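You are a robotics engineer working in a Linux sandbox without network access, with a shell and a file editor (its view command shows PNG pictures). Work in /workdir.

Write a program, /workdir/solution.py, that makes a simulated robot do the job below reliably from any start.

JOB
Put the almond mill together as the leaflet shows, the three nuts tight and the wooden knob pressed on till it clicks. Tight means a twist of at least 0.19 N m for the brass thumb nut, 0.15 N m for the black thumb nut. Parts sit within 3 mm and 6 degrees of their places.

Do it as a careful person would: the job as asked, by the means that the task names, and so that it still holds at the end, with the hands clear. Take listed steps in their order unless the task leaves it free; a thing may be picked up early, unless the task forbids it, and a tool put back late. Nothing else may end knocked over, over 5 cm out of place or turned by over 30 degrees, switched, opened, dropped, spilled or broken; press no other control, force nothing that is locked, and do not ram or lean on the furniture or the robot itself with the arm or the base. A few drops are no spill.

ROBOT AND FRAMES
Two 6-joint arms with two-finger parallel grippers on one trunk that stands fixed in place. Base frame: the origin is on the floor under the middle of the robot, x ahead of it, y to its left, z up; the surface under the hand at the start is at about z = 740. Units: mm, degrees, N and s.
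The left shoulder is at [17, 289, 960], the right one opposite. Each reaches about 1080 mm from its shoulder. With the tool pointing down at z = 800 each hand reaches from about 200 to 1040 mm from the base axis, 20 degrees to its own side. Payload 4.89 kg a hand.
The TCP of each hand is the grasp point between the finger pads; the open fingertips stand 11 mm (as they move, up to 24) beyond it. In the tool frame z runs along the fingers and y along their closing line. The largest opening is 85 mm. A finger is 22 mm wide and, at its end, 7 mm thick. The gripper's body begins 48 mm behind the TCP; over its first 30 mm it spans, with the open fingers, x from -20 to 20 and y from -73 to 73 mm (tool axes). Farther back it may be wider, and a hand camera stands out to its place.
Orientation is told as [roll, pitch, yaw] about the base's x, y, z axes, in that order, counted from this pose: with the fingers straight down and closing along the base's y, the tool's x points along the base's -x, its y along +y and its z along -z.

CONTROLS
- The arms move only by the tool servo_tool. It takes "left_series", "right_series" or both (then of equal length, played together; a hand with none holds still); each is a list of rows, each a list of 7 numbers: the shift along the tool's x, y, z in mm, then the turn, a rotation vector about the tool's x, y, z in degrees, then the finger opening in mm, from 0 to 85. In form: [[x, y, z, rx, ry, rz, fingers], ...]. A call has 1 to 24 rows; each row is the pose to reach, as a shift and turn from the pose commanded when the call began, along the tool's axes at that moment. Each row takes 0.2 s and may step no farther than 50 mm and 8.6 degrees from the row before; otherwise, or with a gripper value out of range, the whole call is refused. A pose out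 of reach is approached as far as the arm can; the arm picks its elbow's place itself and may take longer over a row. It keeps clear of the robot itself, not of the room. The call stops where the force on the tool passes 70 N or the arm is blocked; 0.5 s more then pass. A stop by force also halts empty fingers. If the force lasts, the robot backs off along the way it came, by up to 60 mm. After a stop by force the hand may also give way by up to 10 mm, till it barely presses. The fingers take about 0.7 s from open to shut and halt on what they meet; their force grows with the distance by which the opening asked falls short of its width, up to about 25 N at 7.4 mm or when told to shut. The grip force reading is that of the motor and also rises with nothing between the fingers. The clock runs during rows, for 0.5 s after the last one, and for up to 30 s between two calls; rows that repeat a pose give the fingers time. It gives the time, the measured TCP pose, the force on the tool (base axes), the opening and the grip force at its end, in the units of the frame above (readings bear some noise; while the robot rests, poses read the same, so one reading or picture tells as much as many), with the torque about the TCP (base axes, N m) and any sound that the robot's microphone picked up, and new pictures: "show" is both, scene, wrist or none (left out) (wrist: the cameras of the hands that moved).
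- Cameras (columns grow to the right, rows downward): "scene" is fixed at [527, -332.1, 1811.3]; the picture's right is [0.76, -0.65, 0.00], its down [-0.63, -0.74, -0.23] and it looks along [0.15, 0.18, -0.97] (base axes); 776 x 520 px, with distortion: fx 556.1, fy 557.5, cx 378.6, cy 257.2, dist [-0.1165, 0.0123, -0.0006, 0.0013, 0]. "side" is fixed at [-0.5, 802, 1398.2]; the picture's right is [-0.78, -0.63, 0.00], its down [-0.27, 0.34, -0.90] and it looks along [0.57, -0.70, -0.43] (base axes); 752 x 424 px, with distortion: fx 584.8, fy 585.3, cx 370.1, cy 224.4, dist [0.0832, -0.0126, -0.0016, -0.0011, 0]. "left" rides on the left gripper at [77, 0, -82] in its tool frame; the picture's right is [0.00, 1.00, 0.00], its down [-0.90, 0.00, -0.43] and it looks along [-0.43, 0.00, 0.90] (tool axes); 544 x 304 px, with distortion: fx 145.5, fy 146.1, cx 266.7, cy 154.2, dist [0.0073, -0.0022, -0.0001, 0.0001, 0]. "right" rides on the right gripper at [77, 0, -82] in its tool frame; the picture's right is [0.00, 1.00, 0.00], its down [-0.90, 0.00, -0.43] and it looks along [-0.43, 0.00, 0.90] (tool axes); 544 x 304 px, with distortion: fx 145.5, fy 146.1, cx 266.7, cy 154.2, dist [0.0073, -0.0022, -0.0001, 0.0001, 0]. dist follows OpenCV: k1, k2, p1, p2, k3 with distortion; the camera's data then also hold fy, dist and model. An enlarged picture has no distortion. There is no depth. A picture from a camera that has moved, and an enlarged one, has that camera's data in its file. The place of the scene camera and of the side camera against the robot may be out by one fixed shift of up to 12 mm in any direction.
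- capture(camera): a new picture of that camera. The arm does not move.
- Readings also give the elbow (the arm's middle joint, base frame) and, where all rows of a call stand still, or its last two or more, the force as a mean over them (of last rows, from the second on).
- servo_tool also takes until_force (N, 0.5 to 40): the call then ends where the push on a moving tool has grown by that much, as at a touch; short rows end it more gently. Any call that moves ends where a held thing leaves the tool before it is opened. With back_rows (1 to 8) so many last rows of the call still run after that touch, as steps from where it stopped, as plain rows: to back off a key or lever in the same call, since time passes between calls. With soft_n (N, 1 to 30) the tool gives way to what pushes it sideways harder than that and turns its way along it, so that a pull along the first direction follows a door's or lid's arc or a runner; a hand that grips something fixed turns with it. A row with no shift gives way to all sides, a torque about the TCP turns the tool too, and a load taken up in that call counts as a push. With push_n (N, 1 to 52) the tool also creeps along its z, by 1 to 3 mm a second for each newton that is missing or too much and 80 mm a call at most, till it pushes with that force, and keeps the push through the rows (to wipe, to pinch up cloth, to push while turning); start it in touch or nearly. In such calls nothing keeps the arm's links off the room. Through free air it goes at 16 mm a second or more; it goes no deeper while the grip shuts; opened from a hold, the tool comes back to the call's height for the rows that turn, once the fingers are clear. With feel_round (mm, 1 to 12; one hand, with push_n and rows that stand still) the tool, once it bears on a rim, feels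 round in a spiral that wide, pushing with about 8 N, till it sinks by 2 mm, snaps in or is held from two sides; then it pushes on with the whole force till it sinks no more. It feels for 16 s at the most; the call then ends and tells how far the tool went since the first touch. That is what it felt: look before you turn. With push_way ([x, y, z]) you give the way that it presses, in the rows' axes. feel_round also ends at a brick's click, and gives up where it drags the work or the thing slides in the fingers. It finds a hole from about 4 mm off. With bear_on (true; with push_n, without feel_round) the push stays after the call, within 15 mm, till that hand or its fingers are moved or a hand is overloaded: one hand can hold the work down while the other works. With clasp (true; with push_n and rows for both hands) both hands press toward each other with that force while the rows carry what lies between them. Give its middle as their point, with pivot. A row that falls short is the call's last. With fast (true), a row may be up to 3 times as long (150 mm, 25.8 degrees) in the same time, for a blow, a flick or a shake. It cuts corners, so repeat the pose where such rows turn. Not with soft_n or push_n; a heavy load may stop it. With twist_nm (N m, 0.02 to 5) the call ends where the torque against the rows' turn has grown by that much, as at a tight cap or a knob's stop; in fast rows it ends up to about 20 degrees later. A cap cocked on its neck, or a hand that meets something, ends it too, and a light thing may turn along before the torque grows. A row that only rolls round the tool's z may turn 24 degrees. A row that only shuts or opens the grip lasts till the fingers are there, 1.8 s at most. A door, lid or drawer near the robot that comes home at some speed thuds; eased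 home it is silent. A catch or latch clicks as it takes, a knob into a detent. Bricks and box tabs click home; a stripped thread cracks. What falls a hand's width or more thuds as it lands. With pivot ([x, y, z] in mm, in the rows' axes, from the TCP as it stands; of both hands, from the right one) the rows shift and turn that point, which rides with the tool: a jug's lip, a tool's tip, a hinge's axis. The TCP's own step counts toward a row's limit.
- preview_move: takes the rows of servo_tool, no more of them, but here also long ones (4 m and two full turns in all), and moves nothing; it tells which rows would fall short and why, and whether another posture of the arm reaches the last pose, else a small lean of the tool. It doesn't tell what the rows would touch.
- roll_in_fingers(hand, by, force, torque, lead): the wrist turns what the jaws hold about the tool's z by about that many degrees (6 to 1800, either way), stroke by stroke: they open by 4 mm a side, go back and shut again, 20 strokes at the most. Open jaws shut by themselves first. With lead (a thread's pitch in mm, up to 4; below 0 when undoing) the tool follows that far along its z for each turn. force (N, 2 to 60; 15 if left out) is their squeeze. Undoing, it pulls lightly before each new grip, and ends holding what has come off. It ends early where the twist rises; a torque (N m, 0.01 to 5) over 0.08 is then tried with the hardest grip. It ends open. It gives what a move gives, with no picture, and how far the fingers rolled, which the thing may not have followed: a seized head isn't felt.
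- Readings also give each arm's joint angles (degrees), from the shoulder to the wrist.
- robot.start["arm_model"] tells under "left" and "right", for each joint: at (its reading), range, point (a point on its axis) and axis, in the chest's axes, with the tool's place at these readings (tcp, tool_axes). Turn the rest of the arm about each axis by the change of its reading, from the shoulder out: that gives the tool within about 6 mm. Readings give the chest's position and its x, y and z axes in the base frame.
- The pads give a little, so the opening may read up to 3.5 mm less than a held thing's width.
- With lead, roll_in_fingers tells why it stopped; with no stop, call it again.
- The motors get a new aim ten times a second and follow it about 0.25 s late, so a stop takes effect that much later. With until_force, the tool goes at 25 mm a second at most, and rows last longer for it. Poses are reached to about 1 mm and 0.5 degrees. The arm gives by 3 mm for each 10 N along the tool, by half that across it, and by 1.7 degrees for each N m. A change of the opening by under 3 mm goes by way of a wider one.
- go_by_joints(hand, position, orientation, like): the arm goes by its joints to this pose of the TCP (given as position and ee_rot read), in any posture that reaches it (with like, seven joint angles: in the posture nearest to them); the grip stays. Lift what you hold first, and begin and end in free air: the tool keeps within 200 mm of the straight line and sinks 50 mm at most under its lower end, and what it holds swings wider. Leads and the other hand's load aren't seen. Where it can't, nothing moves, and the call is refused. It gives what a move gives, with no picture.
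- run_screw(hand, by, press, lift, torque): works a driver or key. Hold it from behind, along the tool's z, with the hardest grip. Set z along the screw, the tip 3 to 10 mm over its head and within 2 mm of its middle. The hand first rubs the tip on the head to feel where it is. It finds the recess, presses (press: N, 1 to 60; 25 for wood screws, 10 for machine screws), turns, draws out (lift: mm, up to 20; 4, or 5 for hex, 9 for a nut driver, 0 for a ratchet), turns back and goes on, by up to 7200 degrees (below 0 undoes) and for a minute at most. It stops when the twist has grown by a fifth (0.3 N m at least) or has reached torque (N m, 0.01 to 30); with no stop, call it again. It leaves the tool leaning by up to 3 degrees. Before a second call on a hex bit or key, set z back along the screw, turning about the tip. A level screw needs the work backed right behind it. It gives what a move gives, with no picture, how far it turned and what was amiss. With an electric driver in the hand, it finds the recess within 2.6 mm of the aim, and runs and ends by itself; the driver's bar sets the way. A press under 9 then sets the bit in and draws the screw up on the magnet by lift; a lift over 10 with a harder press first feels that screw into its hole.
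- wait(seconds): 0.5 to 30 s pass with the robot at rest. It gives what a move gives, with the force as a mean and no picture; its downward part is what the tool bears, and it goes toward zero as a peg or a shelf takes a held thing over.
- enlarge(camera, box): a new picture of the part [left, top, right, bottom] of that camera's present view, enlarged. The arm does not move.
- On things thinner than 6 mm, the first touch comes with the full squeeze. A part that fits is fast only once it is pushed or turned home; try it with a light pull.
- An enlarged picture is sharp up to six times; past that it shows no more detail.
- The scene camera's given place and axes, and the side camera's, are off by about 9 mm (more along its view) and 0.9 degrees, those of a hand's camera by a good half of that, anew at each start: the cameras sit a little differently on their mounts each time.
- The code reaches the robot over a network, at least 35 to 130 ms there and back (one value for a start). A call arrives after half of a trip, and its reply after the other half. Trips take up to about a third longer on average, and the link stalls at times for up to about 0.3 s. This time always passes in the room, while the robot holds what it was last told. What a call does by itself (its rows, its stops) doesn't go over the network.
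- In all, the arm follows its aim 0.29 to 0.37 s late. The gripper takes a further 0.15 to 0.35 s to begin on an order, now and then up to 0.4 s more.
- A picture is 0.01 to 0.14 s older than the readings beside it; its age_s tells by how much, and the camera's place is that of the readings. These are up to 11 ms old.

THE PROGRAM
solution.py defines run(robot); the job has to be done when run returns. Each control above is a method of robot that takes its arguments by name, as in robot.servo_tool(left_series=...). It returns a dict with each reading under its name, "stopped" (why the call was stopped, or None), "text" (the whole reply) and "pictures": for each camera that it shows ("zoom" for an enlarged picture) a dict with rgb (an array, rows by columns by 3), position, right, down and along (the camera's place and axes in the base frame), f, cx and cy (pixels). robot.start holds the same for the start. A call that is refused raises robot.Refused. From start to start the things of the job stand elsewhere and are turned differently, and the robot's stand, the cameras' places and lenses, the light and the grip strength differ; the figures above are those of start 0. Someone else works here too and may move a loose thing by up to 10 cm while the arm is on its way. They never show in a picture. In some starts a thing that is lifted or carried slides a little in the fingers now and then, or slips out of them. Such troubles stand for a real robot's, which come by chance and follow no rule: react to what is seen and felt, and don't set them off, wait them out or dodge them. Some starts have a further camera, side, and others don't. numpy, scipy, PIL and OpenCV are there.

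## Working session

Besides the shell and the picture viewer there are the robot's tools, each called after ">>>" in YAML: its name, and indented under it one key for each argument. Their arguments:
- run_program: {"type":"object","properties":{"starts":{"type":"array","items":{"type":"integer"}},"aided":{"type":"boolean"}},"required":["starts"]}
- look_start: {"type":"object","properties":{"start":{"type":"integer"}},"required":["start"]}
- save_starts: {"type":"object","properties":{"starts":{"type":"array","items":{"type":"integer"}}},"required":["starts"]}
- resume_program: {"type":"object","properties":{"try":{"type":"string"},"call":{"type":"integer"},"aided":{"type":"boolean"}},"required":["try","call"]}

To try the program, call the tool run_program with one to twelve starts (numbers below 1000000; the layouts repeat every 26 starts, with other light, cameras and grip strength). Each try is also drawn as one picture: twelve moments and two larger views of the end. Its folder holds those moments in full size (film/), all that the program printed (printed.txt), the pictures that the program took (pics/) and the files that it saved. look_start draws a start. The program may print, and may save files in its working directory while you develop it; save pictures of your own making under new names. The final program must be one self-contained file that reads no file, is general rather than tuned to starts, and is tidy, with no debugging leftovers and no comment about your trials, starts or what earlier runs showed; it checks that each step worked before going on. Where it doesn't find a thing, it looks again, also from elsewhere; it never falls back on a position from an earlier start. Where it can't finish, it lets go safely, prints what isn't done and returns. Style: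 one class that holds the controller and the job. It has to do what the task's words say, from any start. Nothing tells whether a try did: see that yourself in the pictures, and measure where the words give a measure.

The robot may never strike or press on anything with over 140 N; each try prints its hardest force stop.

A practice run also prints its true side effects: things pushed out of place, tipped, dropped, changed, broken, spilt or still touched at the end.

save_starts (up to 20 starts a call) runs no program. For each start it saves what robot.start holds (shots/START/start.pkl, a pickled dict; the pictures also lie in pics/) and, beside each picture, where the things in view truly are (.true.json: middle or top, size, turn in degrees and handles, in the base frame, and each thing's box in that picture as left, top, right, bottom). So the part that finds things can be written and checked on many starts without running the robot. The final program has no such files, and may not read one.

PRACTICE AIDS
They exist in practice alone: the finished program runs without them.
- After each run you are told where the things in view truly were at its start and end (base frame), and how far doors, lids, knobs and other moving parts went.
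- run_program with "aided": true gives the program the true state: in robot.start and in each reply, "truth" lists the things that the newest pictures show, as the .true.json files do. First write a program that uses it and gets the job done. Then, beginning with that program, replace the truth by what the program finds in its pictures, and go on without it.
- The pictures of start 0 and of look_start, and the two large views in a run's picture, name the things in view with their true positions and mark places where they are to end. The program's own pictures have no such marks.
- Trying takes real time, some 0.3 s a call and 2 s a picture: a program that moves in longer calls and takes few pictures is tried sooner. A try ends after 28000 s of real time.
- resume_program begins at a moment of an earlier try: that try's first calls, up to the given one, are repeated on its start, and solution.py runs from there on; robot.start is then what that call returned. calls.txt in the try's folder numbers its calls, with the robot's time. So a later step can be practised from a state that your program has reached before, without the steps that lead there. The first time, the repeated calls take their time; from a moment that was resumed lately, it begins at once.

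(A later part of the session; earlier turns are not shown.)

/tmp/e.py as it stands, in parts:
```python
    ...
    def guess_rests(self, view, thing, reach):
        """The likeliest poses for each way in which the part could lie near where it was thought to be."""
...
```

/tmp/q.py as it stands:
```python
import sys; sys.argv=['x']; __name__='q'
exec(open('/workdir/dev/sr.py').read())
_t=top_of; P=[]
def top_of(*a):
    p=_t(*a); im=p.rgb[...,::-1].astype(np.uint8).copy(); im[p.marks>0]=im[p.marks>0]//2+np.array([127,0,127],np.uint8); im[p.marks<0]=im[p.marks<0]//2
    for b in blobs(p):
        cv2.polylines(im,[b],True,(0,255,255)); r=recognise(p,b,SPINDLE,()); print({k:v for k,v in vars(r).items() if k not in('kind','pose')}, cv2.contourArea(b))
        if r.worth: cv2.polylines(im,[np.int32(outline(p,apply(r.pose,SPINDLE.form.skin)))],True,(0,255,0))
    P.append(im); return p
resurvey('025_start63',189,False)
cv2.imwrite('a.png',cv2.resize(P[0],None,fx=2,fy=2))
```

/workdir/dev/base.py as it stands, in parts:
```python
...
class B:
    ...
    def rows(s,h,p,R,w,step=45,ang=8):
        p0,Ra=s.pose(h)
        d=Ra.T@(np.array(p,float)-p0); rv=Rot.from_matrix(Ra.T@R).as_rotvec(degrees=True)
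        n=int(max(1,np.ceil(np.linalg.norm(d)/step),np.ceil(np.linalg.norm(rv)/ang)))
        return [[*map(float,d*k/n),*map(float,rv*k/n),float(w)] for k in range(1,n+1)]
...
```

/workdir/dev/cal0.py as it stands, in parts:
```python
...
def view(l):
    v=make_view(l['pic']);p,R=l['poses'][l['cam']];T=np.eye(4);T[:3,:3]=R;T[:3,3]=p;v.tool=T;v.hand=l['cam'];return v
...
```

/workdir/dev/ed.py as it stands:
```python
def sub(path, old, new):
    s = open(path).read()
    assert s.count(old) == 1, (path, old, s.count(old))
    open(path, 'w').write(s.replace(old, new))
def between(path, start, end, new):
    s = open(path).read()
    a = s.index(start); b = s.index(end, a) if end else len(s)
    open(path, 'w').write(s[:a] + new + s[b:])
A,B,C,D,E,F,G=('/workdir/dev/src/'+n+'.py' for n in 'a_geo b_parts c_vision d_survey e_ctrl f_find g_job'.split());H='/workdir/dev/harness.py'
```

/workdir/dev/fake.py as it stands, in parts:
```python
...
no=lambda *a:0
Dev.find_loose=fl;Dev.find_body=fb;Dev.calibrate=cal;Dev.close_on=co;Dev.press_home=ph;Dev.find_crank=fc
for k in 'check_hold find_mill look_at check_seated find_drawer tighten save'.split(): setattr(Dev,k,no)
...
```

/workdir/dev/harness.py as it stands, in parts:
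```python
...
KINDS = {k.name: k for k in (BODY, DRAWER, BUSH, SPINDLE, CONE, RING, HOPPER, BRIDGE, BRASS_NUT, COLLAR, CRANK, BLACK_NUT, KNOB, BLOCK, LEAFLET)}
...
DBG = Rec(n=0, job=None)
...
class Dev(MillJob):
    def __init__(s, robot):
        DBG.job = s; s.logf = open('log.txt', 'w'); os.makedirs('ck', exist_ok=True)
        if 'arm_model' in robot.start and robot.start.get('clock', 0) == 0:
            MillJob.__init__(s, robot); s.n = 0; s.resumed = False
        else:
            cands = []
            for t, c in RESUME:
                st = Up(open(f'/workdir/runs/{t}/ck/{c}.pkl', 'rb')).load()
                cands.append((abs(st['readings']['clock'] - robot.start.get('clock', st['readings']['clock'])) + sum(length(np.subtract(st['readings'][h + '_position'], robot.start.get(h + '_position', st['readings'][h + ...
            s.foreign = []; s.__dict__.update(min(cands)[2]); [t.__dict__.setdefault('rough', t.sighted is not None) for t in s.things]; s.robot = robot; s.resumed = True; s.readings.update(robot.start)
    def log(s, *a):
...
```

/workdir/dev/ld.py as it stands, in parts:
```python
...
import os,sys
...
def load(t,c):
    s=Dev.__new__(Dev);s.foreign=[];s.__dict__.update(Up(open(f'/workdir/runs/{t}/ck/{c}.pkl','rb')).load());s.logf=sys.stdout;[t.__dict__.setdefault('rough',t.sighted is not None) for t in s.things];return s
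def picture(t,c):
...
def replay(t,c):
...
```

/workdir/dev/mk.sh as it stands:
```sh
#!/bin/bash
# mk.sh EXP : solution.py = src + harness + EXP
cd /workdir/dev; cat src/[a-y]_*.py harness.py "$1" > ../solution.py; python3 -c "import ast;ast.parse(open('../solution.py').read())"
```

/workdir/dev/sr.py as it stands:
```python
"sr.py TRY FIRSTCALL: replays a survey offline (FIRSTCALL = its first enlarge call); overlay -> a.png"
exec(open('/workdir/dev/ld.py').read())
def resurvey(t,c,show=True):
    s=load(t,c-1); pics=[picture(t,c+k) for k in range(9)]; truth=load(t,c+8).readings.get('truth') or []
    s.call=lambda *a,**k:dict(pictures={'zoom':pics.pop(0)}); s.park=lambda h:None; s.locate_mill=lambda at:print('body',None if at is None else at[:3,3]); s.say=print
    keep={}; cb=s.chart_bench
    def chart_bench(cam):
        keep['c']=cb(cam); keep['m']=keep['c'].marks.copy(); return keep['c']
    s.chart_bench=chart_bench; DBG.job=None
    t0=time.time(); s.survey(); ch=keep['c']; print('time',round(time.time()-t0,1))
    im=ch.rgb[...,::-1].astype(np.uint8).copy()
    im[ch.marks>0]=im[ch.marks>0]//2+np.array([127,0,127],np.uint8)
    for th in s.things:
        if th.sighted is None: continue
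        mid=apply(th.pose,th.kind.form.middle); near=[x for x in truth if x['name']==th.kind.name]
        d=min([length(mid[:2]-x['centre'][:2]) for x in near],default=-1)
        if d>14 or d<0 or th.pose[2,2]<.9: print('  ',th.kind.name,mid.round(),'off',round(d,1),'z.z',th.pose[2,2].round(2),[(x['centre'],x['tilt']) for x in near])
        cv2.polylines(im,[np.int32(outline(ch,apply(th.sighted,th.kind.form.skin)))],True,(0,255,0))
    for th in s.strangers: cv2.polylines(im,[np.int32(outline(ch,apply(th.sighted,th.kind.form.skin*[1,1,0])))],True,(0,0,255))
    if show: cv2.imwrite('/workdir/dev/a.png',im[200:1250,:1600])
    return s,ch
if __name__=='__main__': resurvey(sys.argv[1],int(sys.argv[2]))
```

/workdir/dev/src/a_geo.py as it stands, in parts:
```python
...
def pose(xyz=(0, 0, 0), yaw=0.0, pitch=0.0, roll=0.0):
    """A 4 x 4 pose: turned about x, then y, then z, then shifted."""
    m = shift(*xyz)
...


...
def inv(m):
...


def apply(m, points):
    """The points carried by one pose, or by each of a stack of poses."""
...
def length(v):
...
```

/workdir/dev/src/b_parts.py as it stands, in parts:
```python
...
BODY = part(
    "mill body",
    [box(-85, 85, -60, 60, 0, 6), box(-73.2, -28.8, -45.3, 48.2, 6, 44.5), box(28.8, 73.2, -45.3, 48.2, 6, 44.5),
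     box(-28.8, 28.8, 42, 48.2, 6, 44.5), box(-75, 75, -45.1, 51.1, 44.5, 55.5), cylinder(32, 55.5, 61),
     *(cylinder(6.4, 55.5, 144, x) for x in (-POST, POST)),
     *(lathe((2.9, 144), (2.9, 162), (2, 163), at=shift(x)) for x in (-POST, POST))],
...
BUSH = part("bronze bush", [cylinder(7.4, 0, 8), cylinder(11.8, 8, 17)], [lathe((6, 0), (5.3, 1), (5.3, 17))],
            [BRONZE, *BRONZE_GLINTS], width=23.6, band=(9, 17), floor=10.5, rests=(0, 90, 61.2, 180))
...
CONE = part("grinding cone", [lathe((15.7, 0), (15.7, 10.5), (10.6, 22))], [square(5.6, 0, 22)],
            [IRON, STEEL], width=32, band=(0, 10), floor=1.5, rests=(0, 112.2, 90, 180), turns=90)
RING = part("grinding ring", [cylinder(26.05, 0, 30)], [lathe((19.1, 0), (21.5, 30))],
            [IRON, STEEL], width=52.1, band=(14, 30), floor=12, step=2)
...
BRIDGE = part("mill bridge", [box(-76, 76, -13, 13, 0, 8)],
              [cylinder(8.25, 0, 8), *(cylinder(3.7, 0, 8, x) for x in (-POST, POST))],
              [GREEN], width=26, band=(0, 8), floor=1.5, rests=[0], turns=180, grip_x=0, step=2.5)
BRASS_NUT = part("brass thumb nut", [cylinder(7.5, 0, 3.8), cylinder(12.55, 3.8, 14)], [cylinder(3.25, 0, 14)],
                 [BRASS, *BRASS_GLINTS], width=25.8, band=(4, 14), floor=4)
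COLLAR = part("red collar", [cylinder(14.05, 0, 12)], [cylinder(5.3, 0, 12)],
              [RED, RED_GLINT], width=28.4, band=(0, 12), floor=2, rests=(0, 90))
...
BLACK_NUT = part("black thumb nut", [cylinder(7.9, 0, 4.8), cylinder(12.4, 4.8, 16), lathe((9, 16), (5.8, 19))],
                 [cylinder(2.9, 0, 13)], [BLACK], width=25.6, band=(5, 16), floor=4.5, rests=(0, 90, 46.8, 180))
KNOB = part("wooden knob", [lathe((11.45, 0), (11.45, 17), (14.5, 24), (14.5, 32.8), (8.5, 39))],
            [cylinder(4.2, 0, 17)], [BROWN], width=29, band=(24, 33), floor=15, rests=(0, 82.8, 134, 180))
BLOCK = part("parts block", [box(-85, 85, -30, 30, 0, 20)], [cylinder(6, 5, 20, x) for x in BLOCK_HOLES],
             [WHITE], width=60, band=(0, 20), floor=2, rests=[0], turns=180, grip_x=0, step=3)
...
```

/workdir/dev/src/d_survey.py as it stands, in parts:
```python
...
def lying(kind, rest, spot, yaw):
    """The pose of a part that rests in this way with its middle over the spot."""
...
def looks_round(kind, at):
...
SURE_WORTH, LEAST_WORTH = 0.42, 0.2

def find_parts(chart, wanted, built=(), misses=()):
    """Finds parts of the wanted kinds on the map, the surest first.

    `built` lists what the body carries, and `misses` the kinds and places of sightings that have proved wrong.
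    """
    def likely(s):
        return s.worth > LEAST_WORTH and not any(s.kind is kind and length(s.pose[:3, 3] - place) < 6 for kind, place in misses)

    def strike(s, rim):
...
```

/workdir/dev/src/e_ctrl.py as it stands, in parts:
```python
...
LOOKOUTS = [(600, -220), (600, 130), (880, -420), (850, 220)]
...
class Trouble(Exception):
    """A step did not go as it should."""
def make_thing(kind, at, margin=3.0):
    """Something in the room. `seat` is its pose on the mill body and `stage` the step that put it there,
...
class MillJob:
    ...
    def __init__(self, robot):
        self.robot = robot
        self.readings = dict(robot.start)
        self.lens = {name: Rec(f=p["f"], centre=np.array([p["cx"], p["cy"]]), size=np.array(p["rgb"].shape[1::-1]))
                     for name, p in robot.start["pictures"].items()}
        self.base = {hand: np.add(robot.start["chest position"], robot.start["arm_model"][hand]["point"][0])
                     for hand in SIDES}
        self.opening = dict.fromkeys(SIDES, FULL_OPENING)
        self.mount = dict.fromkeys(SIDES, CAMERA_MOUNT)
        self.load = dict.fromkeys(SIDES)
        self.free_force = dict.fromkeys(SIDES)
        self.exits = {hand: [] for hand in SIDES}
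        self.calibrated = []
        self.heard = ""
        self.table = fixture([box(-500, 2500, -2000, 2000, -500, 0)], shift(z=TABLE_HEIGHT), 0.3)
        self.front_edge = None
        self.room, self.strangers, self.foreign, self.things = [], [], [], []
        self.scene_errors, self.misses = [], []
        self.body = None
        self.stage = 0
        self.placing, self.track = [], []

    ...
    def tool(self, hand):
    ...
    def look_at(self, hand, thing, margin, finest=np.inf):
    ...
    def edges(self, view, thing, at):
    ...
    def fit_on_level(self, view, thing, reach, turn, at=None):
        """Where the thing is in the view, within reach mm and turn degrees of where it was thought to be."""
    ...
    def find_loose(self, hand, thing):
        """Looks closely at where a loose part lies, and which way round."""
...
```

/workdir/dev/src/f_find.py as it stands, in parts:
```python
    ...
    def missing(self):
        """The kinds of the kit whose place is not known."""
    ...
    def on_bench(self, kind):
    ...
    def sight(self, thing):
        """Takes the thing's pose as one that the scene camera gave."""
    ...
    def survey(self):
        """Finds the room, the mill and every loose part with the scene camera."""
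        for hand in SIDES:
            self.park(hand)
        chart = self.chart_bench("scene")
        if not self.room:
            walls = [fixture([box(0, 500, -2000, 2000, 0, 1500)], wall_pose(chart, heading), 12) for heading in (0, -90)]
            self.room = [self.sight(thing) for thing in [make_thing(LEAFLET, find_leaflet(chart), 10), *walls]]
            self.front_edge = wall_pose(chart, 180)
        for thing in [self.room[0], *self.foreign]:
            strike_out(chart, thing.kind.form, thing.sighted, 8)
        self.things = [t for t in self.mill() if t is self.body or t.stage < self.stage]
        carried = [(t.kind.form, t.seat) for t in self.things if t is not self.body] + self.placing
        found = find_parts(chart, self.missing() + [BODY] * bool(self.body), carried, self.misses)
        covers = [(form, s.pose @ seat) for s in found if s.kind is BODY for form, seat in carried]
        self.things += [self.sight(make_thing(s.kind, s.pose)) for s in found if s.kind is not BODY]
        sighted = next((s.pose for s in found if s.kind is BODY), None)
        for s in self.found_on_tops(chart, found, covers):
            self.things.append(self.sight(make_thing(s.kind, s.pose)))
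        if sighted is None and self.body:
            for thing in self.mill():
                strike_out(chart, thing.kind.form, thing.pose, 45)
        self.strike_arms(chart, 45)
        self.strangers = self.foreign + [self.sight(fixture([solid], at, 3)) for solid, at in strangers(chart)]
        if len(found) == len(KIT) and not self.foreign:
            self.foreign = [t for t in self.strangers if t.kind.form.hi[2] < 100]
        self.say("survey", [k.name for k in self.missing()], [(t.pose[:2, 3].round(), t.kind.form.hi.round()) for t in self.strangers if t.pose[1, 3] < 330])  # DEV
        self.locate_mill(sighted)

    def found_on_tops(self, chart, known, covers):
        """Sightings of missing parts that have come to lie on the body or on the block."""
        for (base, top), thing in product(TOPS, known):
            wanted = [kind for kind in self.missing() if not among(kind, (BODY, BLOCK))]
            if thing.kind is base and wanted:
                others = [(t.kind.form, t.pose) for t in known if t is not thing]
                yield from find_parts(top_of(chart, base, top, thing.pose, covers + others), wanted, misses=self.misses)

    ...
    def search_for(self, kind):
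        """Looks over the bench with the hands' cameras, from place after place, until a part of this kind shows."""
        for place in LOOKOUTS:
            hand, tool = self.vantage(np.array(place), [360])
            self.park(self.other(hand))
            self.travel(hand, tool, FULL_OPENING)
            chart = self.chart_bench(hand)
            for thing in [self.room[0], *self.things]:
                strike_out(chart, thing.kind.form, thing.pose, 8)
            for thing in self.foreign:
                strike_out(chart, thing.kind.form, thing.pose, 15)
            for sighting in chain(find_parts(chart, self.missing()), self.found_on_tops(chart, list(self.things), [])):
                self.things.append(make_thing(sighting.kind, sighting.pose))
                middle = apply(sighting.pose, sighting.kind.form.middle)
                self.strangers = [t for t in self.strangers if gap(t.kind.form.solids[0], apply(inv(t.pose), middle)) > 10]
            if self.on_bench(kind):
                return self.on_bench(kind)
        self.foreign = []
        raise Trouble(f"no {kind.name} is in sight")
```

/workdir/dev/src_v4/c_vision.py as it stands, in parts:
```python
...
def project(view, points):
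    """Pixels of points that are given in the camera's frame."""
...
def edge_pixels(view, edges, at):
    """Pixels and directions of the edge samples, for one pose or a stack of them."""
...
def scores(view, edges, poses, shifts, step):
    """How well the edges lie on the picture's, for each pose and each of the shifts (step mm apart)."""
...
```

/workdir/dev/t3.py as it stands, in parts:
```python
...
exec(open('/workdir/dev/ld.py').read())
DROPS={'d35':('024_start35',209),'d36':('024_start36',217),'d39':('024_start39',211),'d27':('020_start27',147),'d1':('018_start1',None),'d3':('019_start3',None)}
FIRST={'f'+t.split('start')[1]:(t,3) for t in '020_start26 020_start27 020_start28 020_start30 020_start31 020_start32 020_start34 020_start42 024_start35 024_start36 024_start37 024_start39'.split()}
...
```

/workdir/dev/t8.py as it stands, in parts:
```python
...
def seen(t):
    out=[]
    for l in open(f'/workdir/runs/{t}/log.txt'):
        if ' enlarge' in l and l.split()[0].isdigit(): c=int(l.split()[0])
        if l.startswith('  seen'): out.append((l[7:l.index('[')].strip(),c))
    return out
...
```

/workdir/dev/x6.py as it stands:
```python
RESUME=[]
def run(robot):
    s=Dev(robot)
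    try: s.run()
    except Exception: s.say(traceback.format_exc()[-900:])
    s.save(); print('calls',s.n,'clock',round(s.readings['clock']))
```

View /workdir/dev/a.png

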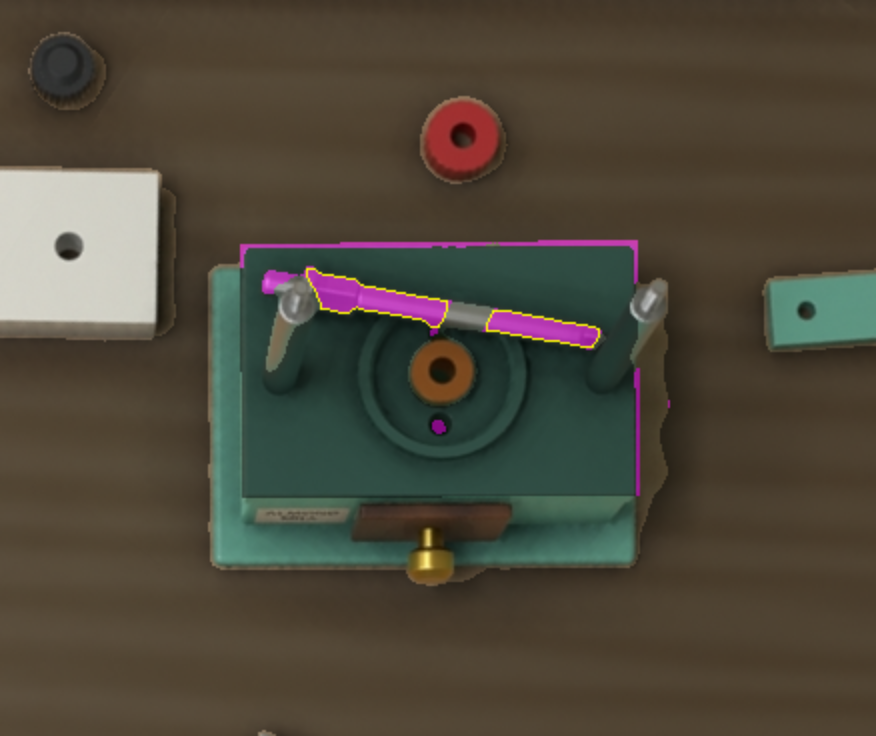

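```bash
cd /workdir/dev; export OMP_NUM_THREADS=1; python3 - <<'E'
from ed import *
between(F,'''        carried = [(t.kind.form, t.seat)''','''        if sighted is None and self.body:''','''        carried = [(t.kind.form, t.seat) for t in self.things if t is not self.body]
        found = find_parts(chart, self.missing() + [BODY] * bool(self.body), carried + self.placing, self.misses)
        self.things += [self.sight(make_thing(s.kind, s.pose)) for s in found if s.kind is not BODY]
        sighted = next((s.pose for s in found if s.kind is BODY), None)
        covers = [(form, sighted @ seat) for form, seat in carried if sighted is not None]
        self.hints = [make_thing(s.kind, s.pose) for s in self.found_on_tops(chart, found, covers)]
''')
sub(F,'''        """Looks over the bench with the hands' cameras, from place after place, until a part of this kind shows."""
        for place in LOOKOUTS:
''','''        """Looks over the bench with the hands' cameras, from place after place, until a part of this kind shows."""
        self.things += [self.sight(t) for t in self.hints if t.kind is kind][:1]
        self.hints = []
        for place in LOOKOUTS:
            if self.on_bench(kind):
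                break
''')
sub(F,'''            if self.on_bench(kind):
                return self.on_bench(kind)
        self.foreign = []
        raise Trouble(f"no {kind.name} is in sight")
''','''        if not self.on_bench(kind):
            self.foreign = []
            raise Trouble(f"no {kind.name} is in sight")
        return self.on_bench(kind)
''')
sub(E,"self.scene_errors, self.misses = [], []","self.scene_errors, self.misses, self.hints = [], [], []")
sub('ld.py',"s.foreign=[];","s.foreign=[];s.hints=[];")
sub(H,"s.foreign = [];","s.foreign = []; s.hints = [];")
sub('sr.py',"    for th in s.things:","    print('hints',[(h.kind.name,h.pose[:3,3]) for h in s.hints]); s.things+=[s.sight(h) for h in s.hints]\n    for th in s.things:")
E
./mk.sh x6.py; python3 /tmp/q.py
```

```text
{'worth': np.float64(0.16739961091613217), 'score': np.float64(0.23897174681746988), 'cover': np.float32(1.0017223), 'miss': np.float64(0.31739591608480733)} 1768.0
survey ['mill spindle'] []
body [ 801.09 -113.79  740.08]
time 17.8
hints []
   parts block [868.  73. 750.] off -1 z.z 1.0 []
```

View /workdir/dev/a.png

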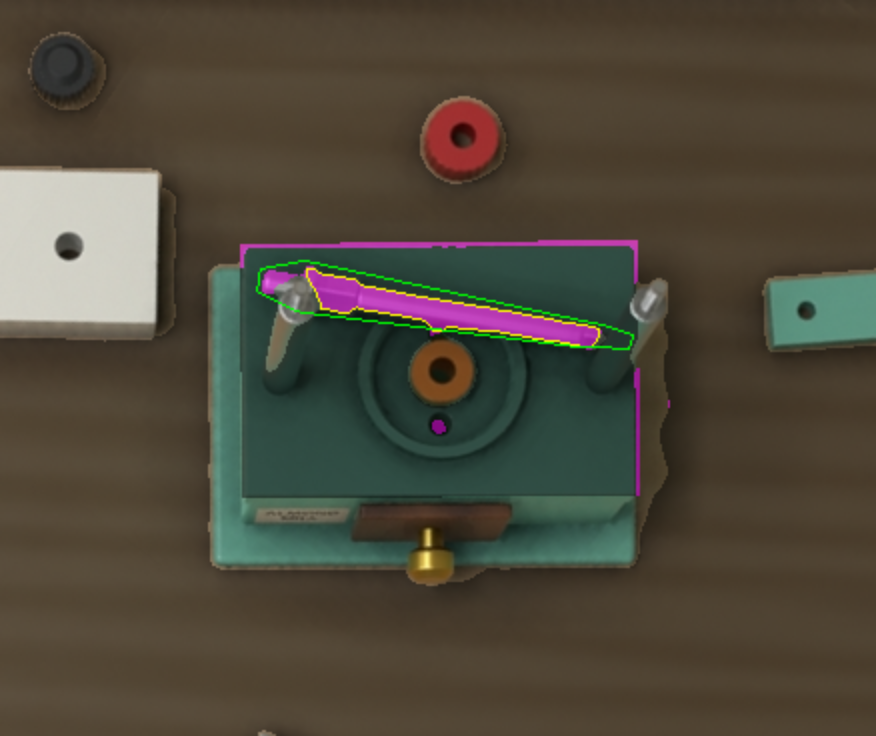

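```bash
cd /workdir/dev; export OMP_NUM_THREADS=1; python3 - <<'E'
from ed import *
sub(D,"def find_parts(chart, wanted, built=(), misses=()):","def find_parts(chart, wanted, built=(), misses=(), least=LEAST_WORTH):")
sub(D,"s.worth > LEAST_WORTH and","s.worth > least and")
sub(F,"wanted, misses=self.misses)","wanted, (), self.misses, LEAST_WORTH / 2)")
E
./mk.sh x6.py; python3 sr.py 025_start63 189 &  python3 sr.py 025_start61 46; wait
cat > t5.py <<'E'
"t5.py d|r [names]: replays find_loose close-ups (d: drop lab, r: regular runs); montage of odd ones -> a.png"
exec(open('/workdir/dev/ld.py').read()); DBG.job=None
def drops():
    for t in ('024_start35','024_start36','024_start39'):
        for l in open(f'/workdir/runs/{t}/log.txt'):
            if l.startswith('closeup'):
                _,c,x=l.split(' ',2); yield t,int(c),eval(x)
def regular():
    for t in RUNS:
        for l in open(f'/workdir/runs/{t}/log.txt'):
            if 'find_loose' in l and 'enlarge' in l: yield t,int(l.split()[0]),None
RUNS=os.environ.get('RUNS','019_start7 020_start28 020_start30 020_start31 020_start34 025_start61 025_start62 025_start63 025_start65').split()
def one(a):
    t,c,x=a; s=replay(t,c); s.confirm=lambda th,at:setattr(th,'pose',at)
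    if x:
        k=KINDS[x['name']]; s.things=[s.body]
        th=make_thing(k,lying(k,k.rests[0],[x['centre'][0]+5,x['centre'][1]-4,740],0))
    else:
        aim=lambda th:length(project(s.view,apply(inv(s.view.camera)@th.pose,th.kind.form.middle))-s.view.size/2)+length(apply(th.pose,th.kind.form.middle)-s.tool(s.hand)[:3,3])
        th=min([q for q in s.things if q.seat is None and q.kind is not BLOCK],key=aim); k=th.kind
        mid=apply(th.pose,k.form.middle)
        x=min([q for q in load(t,c).readings['truth'] if q['name']==k.name],key=lambda q:length(mid-q['centre']),default=dict(name=k.name,centre=mid,tilt=-1))
    t0=time.time(); notes=[]; _s=surer
    def spy(fit,others,lead):
        r=_s(fit,others,lead); b=max(others,key=lambda f:f.support*min(1,f.count/80)); notes.append(f"{fit.support:.2f}/{fit.count}{'<' if r is not fit else '>'}{b.support:.2f}/{b.count}"); return r
    globals()['surer']=spy
    try: s.find_loose(s.hand,th); err=''
    except Trouble as e: err='TROUBLE'
    globals()['surer']=_s; dt=time.time()-t0
    tilt=round(np.degrees(np.arccos(th.pose[2,2].clip(-1,1))))
    d=length(apply(th.pose,k.form.middle)[:2]-x['centre'][:2]); good=(abs(tilt-x['tilt'])<5 or k in(COLLAR,BRIDGE) and abs(tilt+x['tilt']-180)<5) and not err and d<4
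    im=s.view.rgb[...,::-1].astype(np.uint8).copy(); e=s.edges(s.view,th,th.pose)
    if len(e.points):
        for q in edge_pixels(s.view,e,th.pose)[0]: cv2.circle(im,tuple(np.int32(q*16)),12,(0,0,255),-1,cv2.LINE_AA,4)
    txt=f"{t[-2:]} {c} {x['name'][-9:]} true {x['tilt']} got {tilt} d{d:.1f} {' '.join(notes)} {dt:.0f}s {err} {'' if good else 'WRONG'}"
    cv2.putText(im,txt[:46],(2,14),0,.55,(255,255,0))
    if not good or len(notes)>1 or dt>12 or '-v' in sys.argv: print(txt,flush=True)
    return (im if not good or len(notes)>1 else None),dt,good
if __name__=='__main__':
    from multiprocessing import Pool
    cs=list(drops() if sys.argv[1]=='d' else regular()); res=Pool(2).map(one,cs,1)
    print(len(res),'cases',sum(r[2] for r in res),'good; time mean',np.mean([r[1] for r in res]).round(1),'max',max(r[1] for r in res))
    ims=[r[0] for r in sorted(res,key=lambda r:r[2]) if r[0] is not None][:12]
    if ims: ims+=[ims[0]*0]*(-len(ims)%3); cv2.imwrite('a.png',np.vstack([np.hstack(ims[i:i+3]) for i in range(0,len(ims),3)]))
E
timeout 500 python3 t5.py d
```

```text
survey [] []
body [683.51 -62.73 740.16]
time 18.6
hints []
   parts block [625. 128. 750.] off -1 z.z 1.0 []
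survey ['mill spindle'] []
body [ 801.09 -113.79  740.08]
time 19.1
hints [('mill spindle', array([833.98, -44.94, 806.76]))]
   parts block [868.  73. 750.] off -1 z.z 1.0 []
   mill spindle [ 828. -121.  803.] off 1.3 z.z -0.05 [([827.0, -121.0, 807.0], 90)]
35 224 ding cone true 0 got 0 d1.1 0.47/205>0.48/206 0.47/205>0.47/196 10s  
35 220 ur drawer true 0 got 0 d1.3 0.23/405<0.71/460 24s  
35 236 ed collar true 180 got 1 d0.2 0.69/131>0.67/131 0.69/131<0.83/131 4s  
35 241 thumb nut true 180 got 180 d0.5 0.42/111<0.54/163 0.54/163>0.49/162 5s  
35 243 thumb nut true 90 got 90 d0.4 0.33/111<0.58/123 0.58/123>0.66/125 5s  
35 247 oden knob true 83 got 83 d0.7 0.23/164<0.66/194 0.66/194>0.70/193 9s  
36 230 onze bush true 180 got 180 d0.2 0.56/115<0.66/194 0.66/194>0.70/189 6s  
36 232 ding cone true 112 got 112 d1.0 0.18/206<0.66/97 0.66/97>0.66/95 10s  
36 228 ur drawer true 0 got 0 d0.5 0.19/477<0.68/434 0.68/434>0.70/450 31s  
36 249 thumb nut true 0 got 2 d0.8 0.59/110>0.58/110 0.59/110<0.75/111 4s  
36 252 thumb nut true 180 got 0 d1.5 0.59/111>0.59/111 0.59/111>0.52/163 5s  WRONG
36 256 oden knob true 83 got 83 d0.5 0.20/160<0.63/148 0.63/148>0.64/148 8s  
39 225 onze bush true 180 got 180 d0.3 0.53/116<0.69/193 0.69/193>0.70/193 7s  
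39 228 ding cone true 0 got 0 d0.8 0.44/221>0.43/221 0.44/221>0.50/216 9s  
39 222 ur drawer true 0 got 0 d0.2 0.15/419<0.81/406 24s  
39 231 ding ring true 0 got 0 d0.9 0.68/231>0.68/231 0.68/231>0.73/230 6s  
39 238 onze bush true 180 got 180 d0.9 0.56/113<0.69/194 0.69/194>0.76/194 6s  
39 240 ed collar true 0 got 0 d0.5 0.69/131>0.69/132 0.69/131>0.73/132 3s  
39 245 thumb nut true 180 got 0 d1.5 0.60/110>0.61/110 0.60/110>0.66/110 4s  WRONG
39 248 thumb nut true 180 got 0 d1.4 0.55/111>0.55/111 0.55/111>0.60/111 4s  WRONG
39 252 oden knob true 83 got 83 d0.4 0.17/196<0.61/198 0.61/198>0.64/196 7s  
39 cases 36 good; time mean 6.9 max 30.972550630569458
```

View /workdir/dev/a.png

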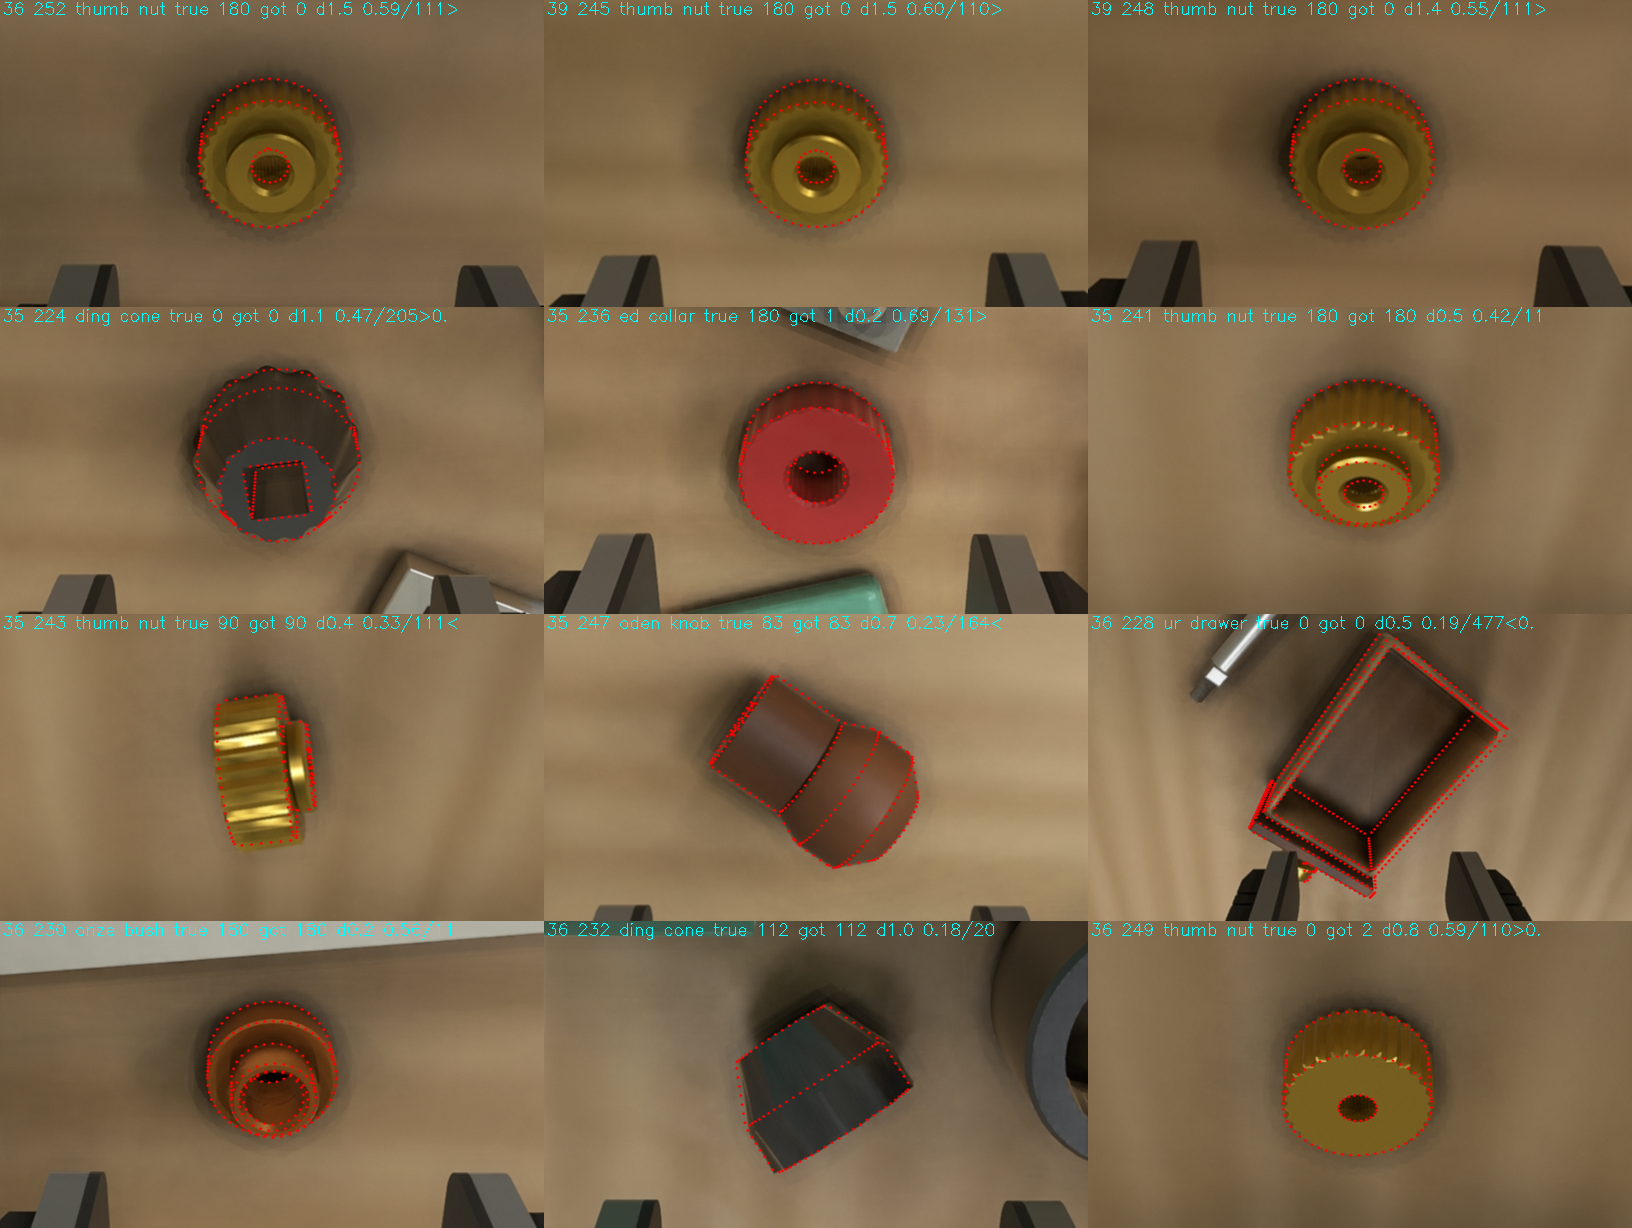

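```bash
cd /workdir/dev; export OMP_NUM_THREADS=1; cat > /tmp/q.py <<'E'
import sys; __name__='q'
exec(open('/workdir/dev/t5.py').read())
def collect(a):
    t,c,x=a; s=replay(t,c)
    if x:
        k=KINDS[x['name']]; s.things=[s.body]
        th=make_thing(k,lying(k,k.rests[0],[x['centre'][0]+5,x['centre'][1]-4,740],0))
    else:
        aim=lambda th:length(project(s.view,apply(inv(s.view.camera)@th.pose,th.kind.form.middle))-s.view.size/2)+length(apply(th.pose,th.kind.form.middle)-s.tool(s.hand)[:3,3])
        th=min([q for q in s.things if q.seat is None and q.kind is not BLOCK],key=aim); k=th.kind
        mid=apply(th.pose,k.form.middle)
        x=min([q for q in load(t,c).readings['truth'] if q['name']==k.name],key=lambda q:length(mid-q['centre']),default=dict(name=k.name,centre=mid,tilt=-1))
    if k not in (BUSH,BRASS_NUT,BLACK_NUT,CONE,KNOB,RING): return
    out={}
    for fin in (np.inf,3.6,2.6):
        view=s.look_at(s.hand,th,19,fin); rows=[]
        for at in s.guess_rests(view,th,17):
            f=s.fit_on_level(view,th,2,0 if looks_round(k,at) else 8,at); e=s.edges(view,th,f.pose)
            rows.append((round(np.degrees(np.arccos(f.pose[2,2].clip(-1,1)))),f.support,f.count,scores(view,e,[f.pose],np.zeros((1,3)),0.3)[0,0]))
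        out[fin]=rows
    return t,c,k.name,x['tilt'],out
E
cat > /tmp/q2.py <<'E'
exec(open('/tmp/q.py').read()); __name__='__main__'; collect.__module__='__main__'
from multiprocessing import Pool
res=[r for r in Pool(2).map(collect,list(drops())+list(regular()),1) if r]
pickle.dump(res,open('/tmp/rests.pkl','wb')); print(len(res))
E
time timeout 570 python3 /tmp/q2.py
```

```text
84
real	5m50.315s
user	10m38.286s
sys	0m49.136s
```

```bash
cd /workdir/dev; cat > /tmp/q3.py <<'E'
import pickle,numpy as np
res=pickle.load(open('/tmp/rests.pkl','rb'))
crit={'sup':lambda s,n,f:s,'sup*n^.5':lambda s,n,f:s*n**.5,'(s-.2)n':lambda s,n,f:(s-.2)*n,'(s-.3)n':lambda s,n,f:(s-.3)*n,'f':lambda s,n,f:f,'f*n^.5':lambda s,n,f:f*n**.5,'f*n':lambda s,n,f:f*n,'(s+f)n^.5':lambda s,n,f:(s+f)*n**.5,'(s-.2)n^.5':lambda s,n,f:(s-.2)*n**.5}
for fin in (np.inf,3.6,2.6):
  for name,c in crit.items():
    ms=[]
    for t,cc,k,tilt,out in res:
        if tilt<0: continue
        good=[c(*r[1:]) for r in out[fin] if abs(r[0]-tilt)<8]; bad=[c(*r[1:]) for r in out[fin] if abs(r[0]-tilt)>=8]
        if good and bad: ms.append((round(max(good)/max(max(bad),1e-3),2),k[:5]+k[-3:],tilt,t[-2:],cc))
    ms.sort(); print(fin,name,[(float(m[0]),*m[1:3]) for m in ms[:7]])
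for t,cc,k,tilt,out in res:
    if k=='brass thumb nut': print(t[-2:],cc,tilt,[[(r[0],round(float(r[1]),2),r[2],round(float(r[3]),2)) for r in out[f] if r[0] in(0,180)] for f in (np.inf,2.6)])
E
python3 /tmp/q3.py
```

```text
inf sup [(0.0, 'bronzush', 180), (0.82, 'brassnut', 180), (0.83, 'brassnut', 180), (0.93, 'brassnut', 180), (0.97, 'brassnut', 0), (1.04, 'bronzush', 180), (1.09, 'grinding', 0)]
inf sup*n^.5 [(0.0, 'bronzush', 180), (0.92, 'brassnut', 0), (0.99, 'brassnut', 180), (0.99, 'brassnut', 180), (1.11, 'grinding', 0), (1.13, 'brassnut', 180), (1.17, 'brassnut', 0)]
inf (s-.2)n [(-38400.0, 'bronzush', 180), (0.85, 'brassnut', 0), (1.06, 'brassnut', 180), (1.07, 'brassnut', 180), (1.19, 'grinding', 0), (1.27, 'brassnut', 0), (1.3, 'brassnut', 180)]
inf (s-.3)n [(-57600.0, 'bronzush', 180), (0.84, 'brassnut', 0), (0.93, 'brassnut', 180), (0.94, 'brassnut', 180), (1.24, 'brassnut', 180), (1.27, 'grinding', 0), (1.54, 'brassnut', 0)]
inf f [(0.47, 'bronzush', 180), (0.83, 'brassnut', 180), (0.91, 'brassnut', 180), (1.04, 'brassnut', 180), (1.04, 'brassnut', 180), (1.06, 'bronzush', 180), (1.15, 'grindone', 0)]
inf f*n^.5 [(0.72, 'bronzush', 180), (1.01, 'brassnut', 180), (1.1, 'brassnut', 180), (1.22, 'brassnut', 0), (1.25, 'brassnut', 180), (1.26, 'brassnut', 0), (1.26, 'brassnut', 180)]
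inf f*n [(1.01, 'brassnut', 0), (1.06, 'brassnut', 0), (1.1, 'bronzush', 180), (1.21, 'brassnut', 0), (1.22, 'brassnut', 180), (1.32, 'blacknut', 0), (1.32, 'blacknut', 0)]
inf (s+f)n^.5 [(0.72, 'bronzush', 180), (1.02, 'brassnut', 180), (1.08, 'brassnut', 180), (1.1, 'brassnut', 0), (1.17, 'brassnut', 180), (1.25, 'brassnut', 0), (1.26, 'brassnut', 0)]
inf (s-.2)n^.5 [(-2771.28, 'bronzush', 180), (0.88, 'brassnut', 180), (0.89, 'brassnut', 180), (0.9, 'brassnut', 0), (1.08, 'brassnut', 180), (1.17, 'grinding', 0), (1.36, 'brassnut', 0)]
3.6 sup [(0.0, 'bronzush', 180), (0.87, 'brassnut', 180), (0.88, 'brassnut', 180), (0.9, 'bronzush', 180), (0.91, 'brassnut', 180), (1.07, 'bronzush', 180), (1.08, 'brassnut', 180)]
3.6 sup*n^.5 [(0.0, 'bronzush', 180), (1.05, 'brassnut', 180), (1.06, 'brassnut', 180), (1.1, 'brassnut', 180), (1.11, 'grinding', 0), (1.18, 'bronzush', 180), (1.29, 'brassnut', 90)]
3.6 (s-.2)n [(-38000.0, 'bronzush', 180), (1.19, 'brassnut', 180), (1.19, 'grinding', 0), (1.2, 'brassnut', 180), (1.27, 'brassnut', 180), (1.46, 'brassnut', 90), (1.47, 'bronzush', 180)]
3.6 (s-.3)n [(-57000.0, 'bronzush', 180), (1.11, 'brassnut', 180), (1.15, 'brassnut', 180), (1.21, 'brassnut', 180), (1.27, 'grinding', 0), (1.42, 'bronzush', 180), (1.68, 'brassnut', 180)]
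3.6 f [(0.63, 'bronzush', 180), (0.79, 'brassnut', 180), (0.99, 'brassnut', 180), (1.0, 'bronzush', 180), (1.02, 'brassnut', 180), (1.03, 'brassnut', 180), (1.14, 'bronzush', 180)]
3.6 f*n^.5 [(0.84, 'bronzush', 180), (0.96, 'brassnut', 180), (1.2, 'blacknut', 0), (1.2, 'brassnut', 180), (1.21, 'blacknut', 0), (1.21, 'blacknut', 0), (1.23, 'brassnut', 0)]
3.6 f*n [(1.02, 'brassnut', 0), (1.12, 'bronzush', 180), (1.16, 'brassnut', 180), (1.2, 'blacknut', 0), (1.21, 'blacknut', 0), (1.21, 'blacknut', 0), (1.25, 'blacknut', 0)]
3.6 (s+f)n^.5 [(0.32, 'bronzush', 180), (1.05, 'brassnut', 180), (1.11, 'brassnut', 180), (1.12, 'brassnut', 180), (1.23, 'bronzush', 180), (1.28, 'brassnut', 180), (1.3, 'grinding', 0)]
3.6 (s-.2)n^.5 [(-2756.81, 'bronzush', 180), (0.98, 'brassnut', 180), (1.0, 'brassnut', 180), (1.05, 'brassnut', 180), (1.13, 'bronzush', 180), (1.17, 'grinding', 0), (1.35, 'brassnut', 180)]
2.6 sup [(0.0, 'bronzush', 180), (0.88, 'brassnut', 180), (0.91, 'bronzush', 180), (0.93, 'bronzush', 180), (0.95, 'bronzush', 180), (1.01, 'brassnut', 180), (1.04, 'brassnut', 180)]
2.6 sup*n^.5 [(0.0, 'bronzush', 180), (1.06, 'brassnut', 180), (1.18, 'bronzush', 180), (1.21, 'bronzush', 180), (1.22, 'blacknut', 0), (1.22, 'brassnut', 180), (1.24, 'bronzush', 180)]
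2.6 (s-.2)n [(-38000.0, 'bronzush', 180), (1.24, 'brassnut', 180), (1.32, 'blacknut', 0), (1.33, 'brassnut', 0), (1.34, 'blacknut', 0), (1.34, 'brassnut', 90), (1.36, 'blacknut', 90)]
2.6 (s-.3)n [(-57000.0, 'bronzush', 180), (1.19, 'brassnut', 180), (1.41, 'blacknut', 0), (1.44, 'bronzush', 180), (1.48, 'blacknut', 0), (1.48, 'brassnut', 180), (1.49, 'bronzush', 180)]
2.6 f [(0.56, 'bronzush', 180), (0.89, 'brassnut', 180), (0.96, 'brassnut', 180), (0.96, 'brassnut', 180), (1.0, 'bronzush', 180), (1.08, 'bronzush', 180), (1.09, 'bronzush', 180)]
2.6 f*n^.5 [(0.8, 'bronzush', 180), (1.07, 'brassnut', 180), (1.11, 'blacknut', 0), (1.12, 'blacknut', 0), (1.13, 'blacknut', 0), (1.14, 'blacknut', 0), (1.16, 'blacknut', 0)]
2.6 f*n [(1.02, 'brassnut', 0), (1.09, 'grindone', 112), (1.11, 'woodenob', 83), (1.12, 'bronzush', 0), (1.13, 'blacknut', 0), (1.13, 'blacknut', 0), (1.13, 'bronzush', 180)]
2.6 (s+f)n^.5 [(0.32, 'bronzush', 180), (1.1, 'brassnut', 180), (1.19, 'brassnut', 180), (1.22, 'blacknut', 0), (1.23, 'brassnut', 180), (1.26, 'blacknut', 0), (1.26, 'blacknut', 0)]
2.6 (s-.2)n^.5 [(-2756.81, 'bronzush', 180), (1.02, 'brassnut', 180), (1.14, 'bronzush', 180), (1.18, 'bronzush', 180), (1.22, 'bronzush', 180), (1.23, 'brassnut', 180), (1.29, 'brassnut', 180)]
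35 241 180 [[(0, 0.41, 111, 0.31), (180, 0.54, 163, 0.26)], [(0, 0.87, 111, 0.43), (180, 0.77, 163, 0.41)]]
35 243 90 [[(0, 0.28, 111, 0.12), (180, 0.3, 163, 0.14)], [(0, 0.48, 111, 0.16), (180, 0.5, 163, 0.19)]]
36 249 0 [[(0, 0.58, 110, 0.25), (180, 0.24, 162, 0.16)], [(0, 0.97, 110, 0.44), (180, 0.3, 162, 0.22)]]
36 252 180 [[(0, 0.59, 111, 0.29), (180, 0.49, 161, 0.3)], [(0, 0.77, 111, 0.42), (180, 0.78, 161, 0.46)]]
39 245 180 [[(0, 0.61, 110, 0.31), (180, 0.5, 161, 0.28)], [(0, 0.71, 110, 0.44), (180, 0.74, 162, 0.42)]]
39 248 180 [[(0, 0.55, 111, 0.29), (180, 0.51, 162, 0.3)], [(0, 0.68, 111, 0.4), (180, 0.72, 162, 0.35)]]
t7 272 0 [[(0, 0.54, 110, 0.32), (180, 0.31, 161, 0.13)], [(0, 0.96, 110, 0.47), (180, 0.42, 161, 0.21)]]
t7 274 0 [[(0, 0.55, 110, 0.26), (180, 0.3, 162, 0.13)], [(0, 0.96, 110, 0.46), (180, 0.43, 162, 0.21)]]
t7 328 0 [[(0, 0.58, 110, 0.28), (180, 0.3, 161, 0.14)], [(0, 0.94, 110, 0.46), (180, 0.4, 161, 0.21)]]
28 35 0 [[(0, 0.65, 110, 0.32), (180, 0.29, 162, 0.12)], [(0, 0.95, 110, 0.44), (180, 0.46, 162, 0.23)]]
28 270 0 [[(0, 0.53, 110, 0.33), (180, 0.29, 161, 0.11)], [(0, 0.95, 110, 0.49), (180, 0.43, 161, 0.24)]]
28 415 0 [[(0, 0.66, 102, 0.4), (180, 0.37, 149, 0.27)], [(0, 0.83, 102, 0.51), (180, 0.46, 149, 0.34)]]
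28 431 0 [[(0, 0.55, 110, 0.47), (180, 0.31, 162, 0.22)], [(0, 0.8, 110, 0.61), (180, 0.51, 162, 0.34)]]
30 254 0 [[(0, 0.55, 110, 0.3), (180, 0.29, 161, 0.17)], [(0, 0.92, 110, 0.41), (180, 0.42, 161, 0.21)]]
30 312 0 [[(0, 0.54, 110, 0.32), (180, 0.31, 162, 0.15)], [(0, 0.95, 110, 0.46), (180, 0.43, 162, 0.21)]]
31 250 0 [[(0, 0.62, 110, 0.33), (180, 0.32, 161, 0.14)], [(0, 0.95, 110, 0.45), (180, 0.48, 161, 0.24)]]
31 306 0 [[(0, 0.53, 110, 0.31), (180, 0.28, 161, 0.14)], [(0, 0.95, 110, 0.44), (180, 0.45, 161, 0.21)]]
34 35 0 [[(0, 0.67, 109, 0.51), (180, 0.36, 161, 0.23)], [(0, 0.9, 109, 0.64), (180, 0.5, 161, 0.36)]]
34 301 0 [[(0, 0.67, 109, 0.3), (180, 0.3, 162, 0.15)], [(0, 0.96, 109, 0.44), (180, 0.41, 162, 0.24)]]
34 357 0 [[(0, 0.57, 110, 0.33), (180, 0.31, 162, 0.16)], [(0, 0.95, 110, 0.48), (180, 0.51, 162, 0.24)]]
```

```bash
cd /workdir/dev; cat > /tmp/q3.py <<'E'
import pickle,numpy as np,collections
res=pickle.load(open('/tmp/rests.pkl','rb'))
by=collections.defaultdict(list)
for t,cc,k,tilt,out in res:
    good=[r for r in out[2.6] if abs(r[0]-tilt)<8]; bad=[r for r in out[2.6] if abs(r[0]-tilt)>=8]
    g=max(good,key=lambda r:(r[1]-.3)*r[2],default=(0,0,0,0)); b=max(bad,key=lambda r:(r[1]-.3)*r[2])
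    by[k,tilt].append(f"{g[1]:.2f}|{b[1]:.2f}")
    if g[1]<.5: print(t,cc,k,tilt,[(r[0],round(float(r[1]),2),r[2]) for r in out[2.6]])
for k,v in sorted(by.items()): print(k,*v)
E
python3 /tmp/q3.py
```

```text
025_start65 95 bronze bush 180 [(0, 0.0, 103), (90, 0.0, 103), (90, 0.01, 154), (90, 0.04, 100), (61, 0.11, 85), (61, 0.0, 73), (61, 0.09, 94), (180, 0.0, 190)]
('black thumb nut', 0) 0.84|0.59 0.83|0.60 0.87|0.61 0.80|0.66 0.81|0.60 0.83|0.62 0.82|0.61 0.82|0.51
('black thumb nut', 90) 0.81|0.48 0.88|0.60 0.82|0.61
('brass thumb nut', 0) 0.97|0.65 0.96|0.50 0.96|0.43 0.94|0.40 0.95|0.46 0.95|0.47 0.83|0.46 0.80|0.51 0.92|0.47 0.95|0.47 0.95|0.48 0.95|0.45 0.90|0.50 0.96|0.52 0.95|0.51
('brass thumb nut', 90) 0.71|0.50
('brass thumb nut', 180) 0.77|0.87 0.78|0.77 0.74|0.71 0.72|0.68
('bronze bush', 0) 0.94|0.63 0.97|0.67 0.96|0.65 0.98|0.51 0.96|0.60 0.97|0.58 0.95|0.71 0.99|0.54 0.97|0.61 0.97|0.54 0.97|0.70 0.98|0.61 0.97|0.64
('bronze bush', 60) 0.94|0.54
('bronze bush', 90) 0.98|0.55 0.92|0.55
('bronze bush', 180) 0.73|0.80 0.80|0.55 0.73|0.78 0.76|0.61 0.86|0.75 0.00|0.11 0.82|0.61 0.72|0.76
('grinding cone', 0) 0.68|0.54 0.70|0.52 0.74|0.50 0.70|0.49 0.65|0.44 0.71|0.49 0.74|0.45 0.66|0.45 0.69|0.46 0.75|0.46
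('grinding cone', 112) 0.71|0.37
('grinding ring', 0) 0.81|0.65 0.80|0.63 0.74|0.51 0.62|0.49 0.90|0.54 0.75|0.48 0.70|0.46
('grinding ring', 180) 0.82|0.52
('wooden knob', 0) 0.77|0.40 0.88|0.46 0.95|0.42 0.83|0.42 0.80|0.42 0.80|0.39 0.83|0.42
('wooden knob', 83) 0.68|0.45 0.71|0.46 0.73|0.46
```

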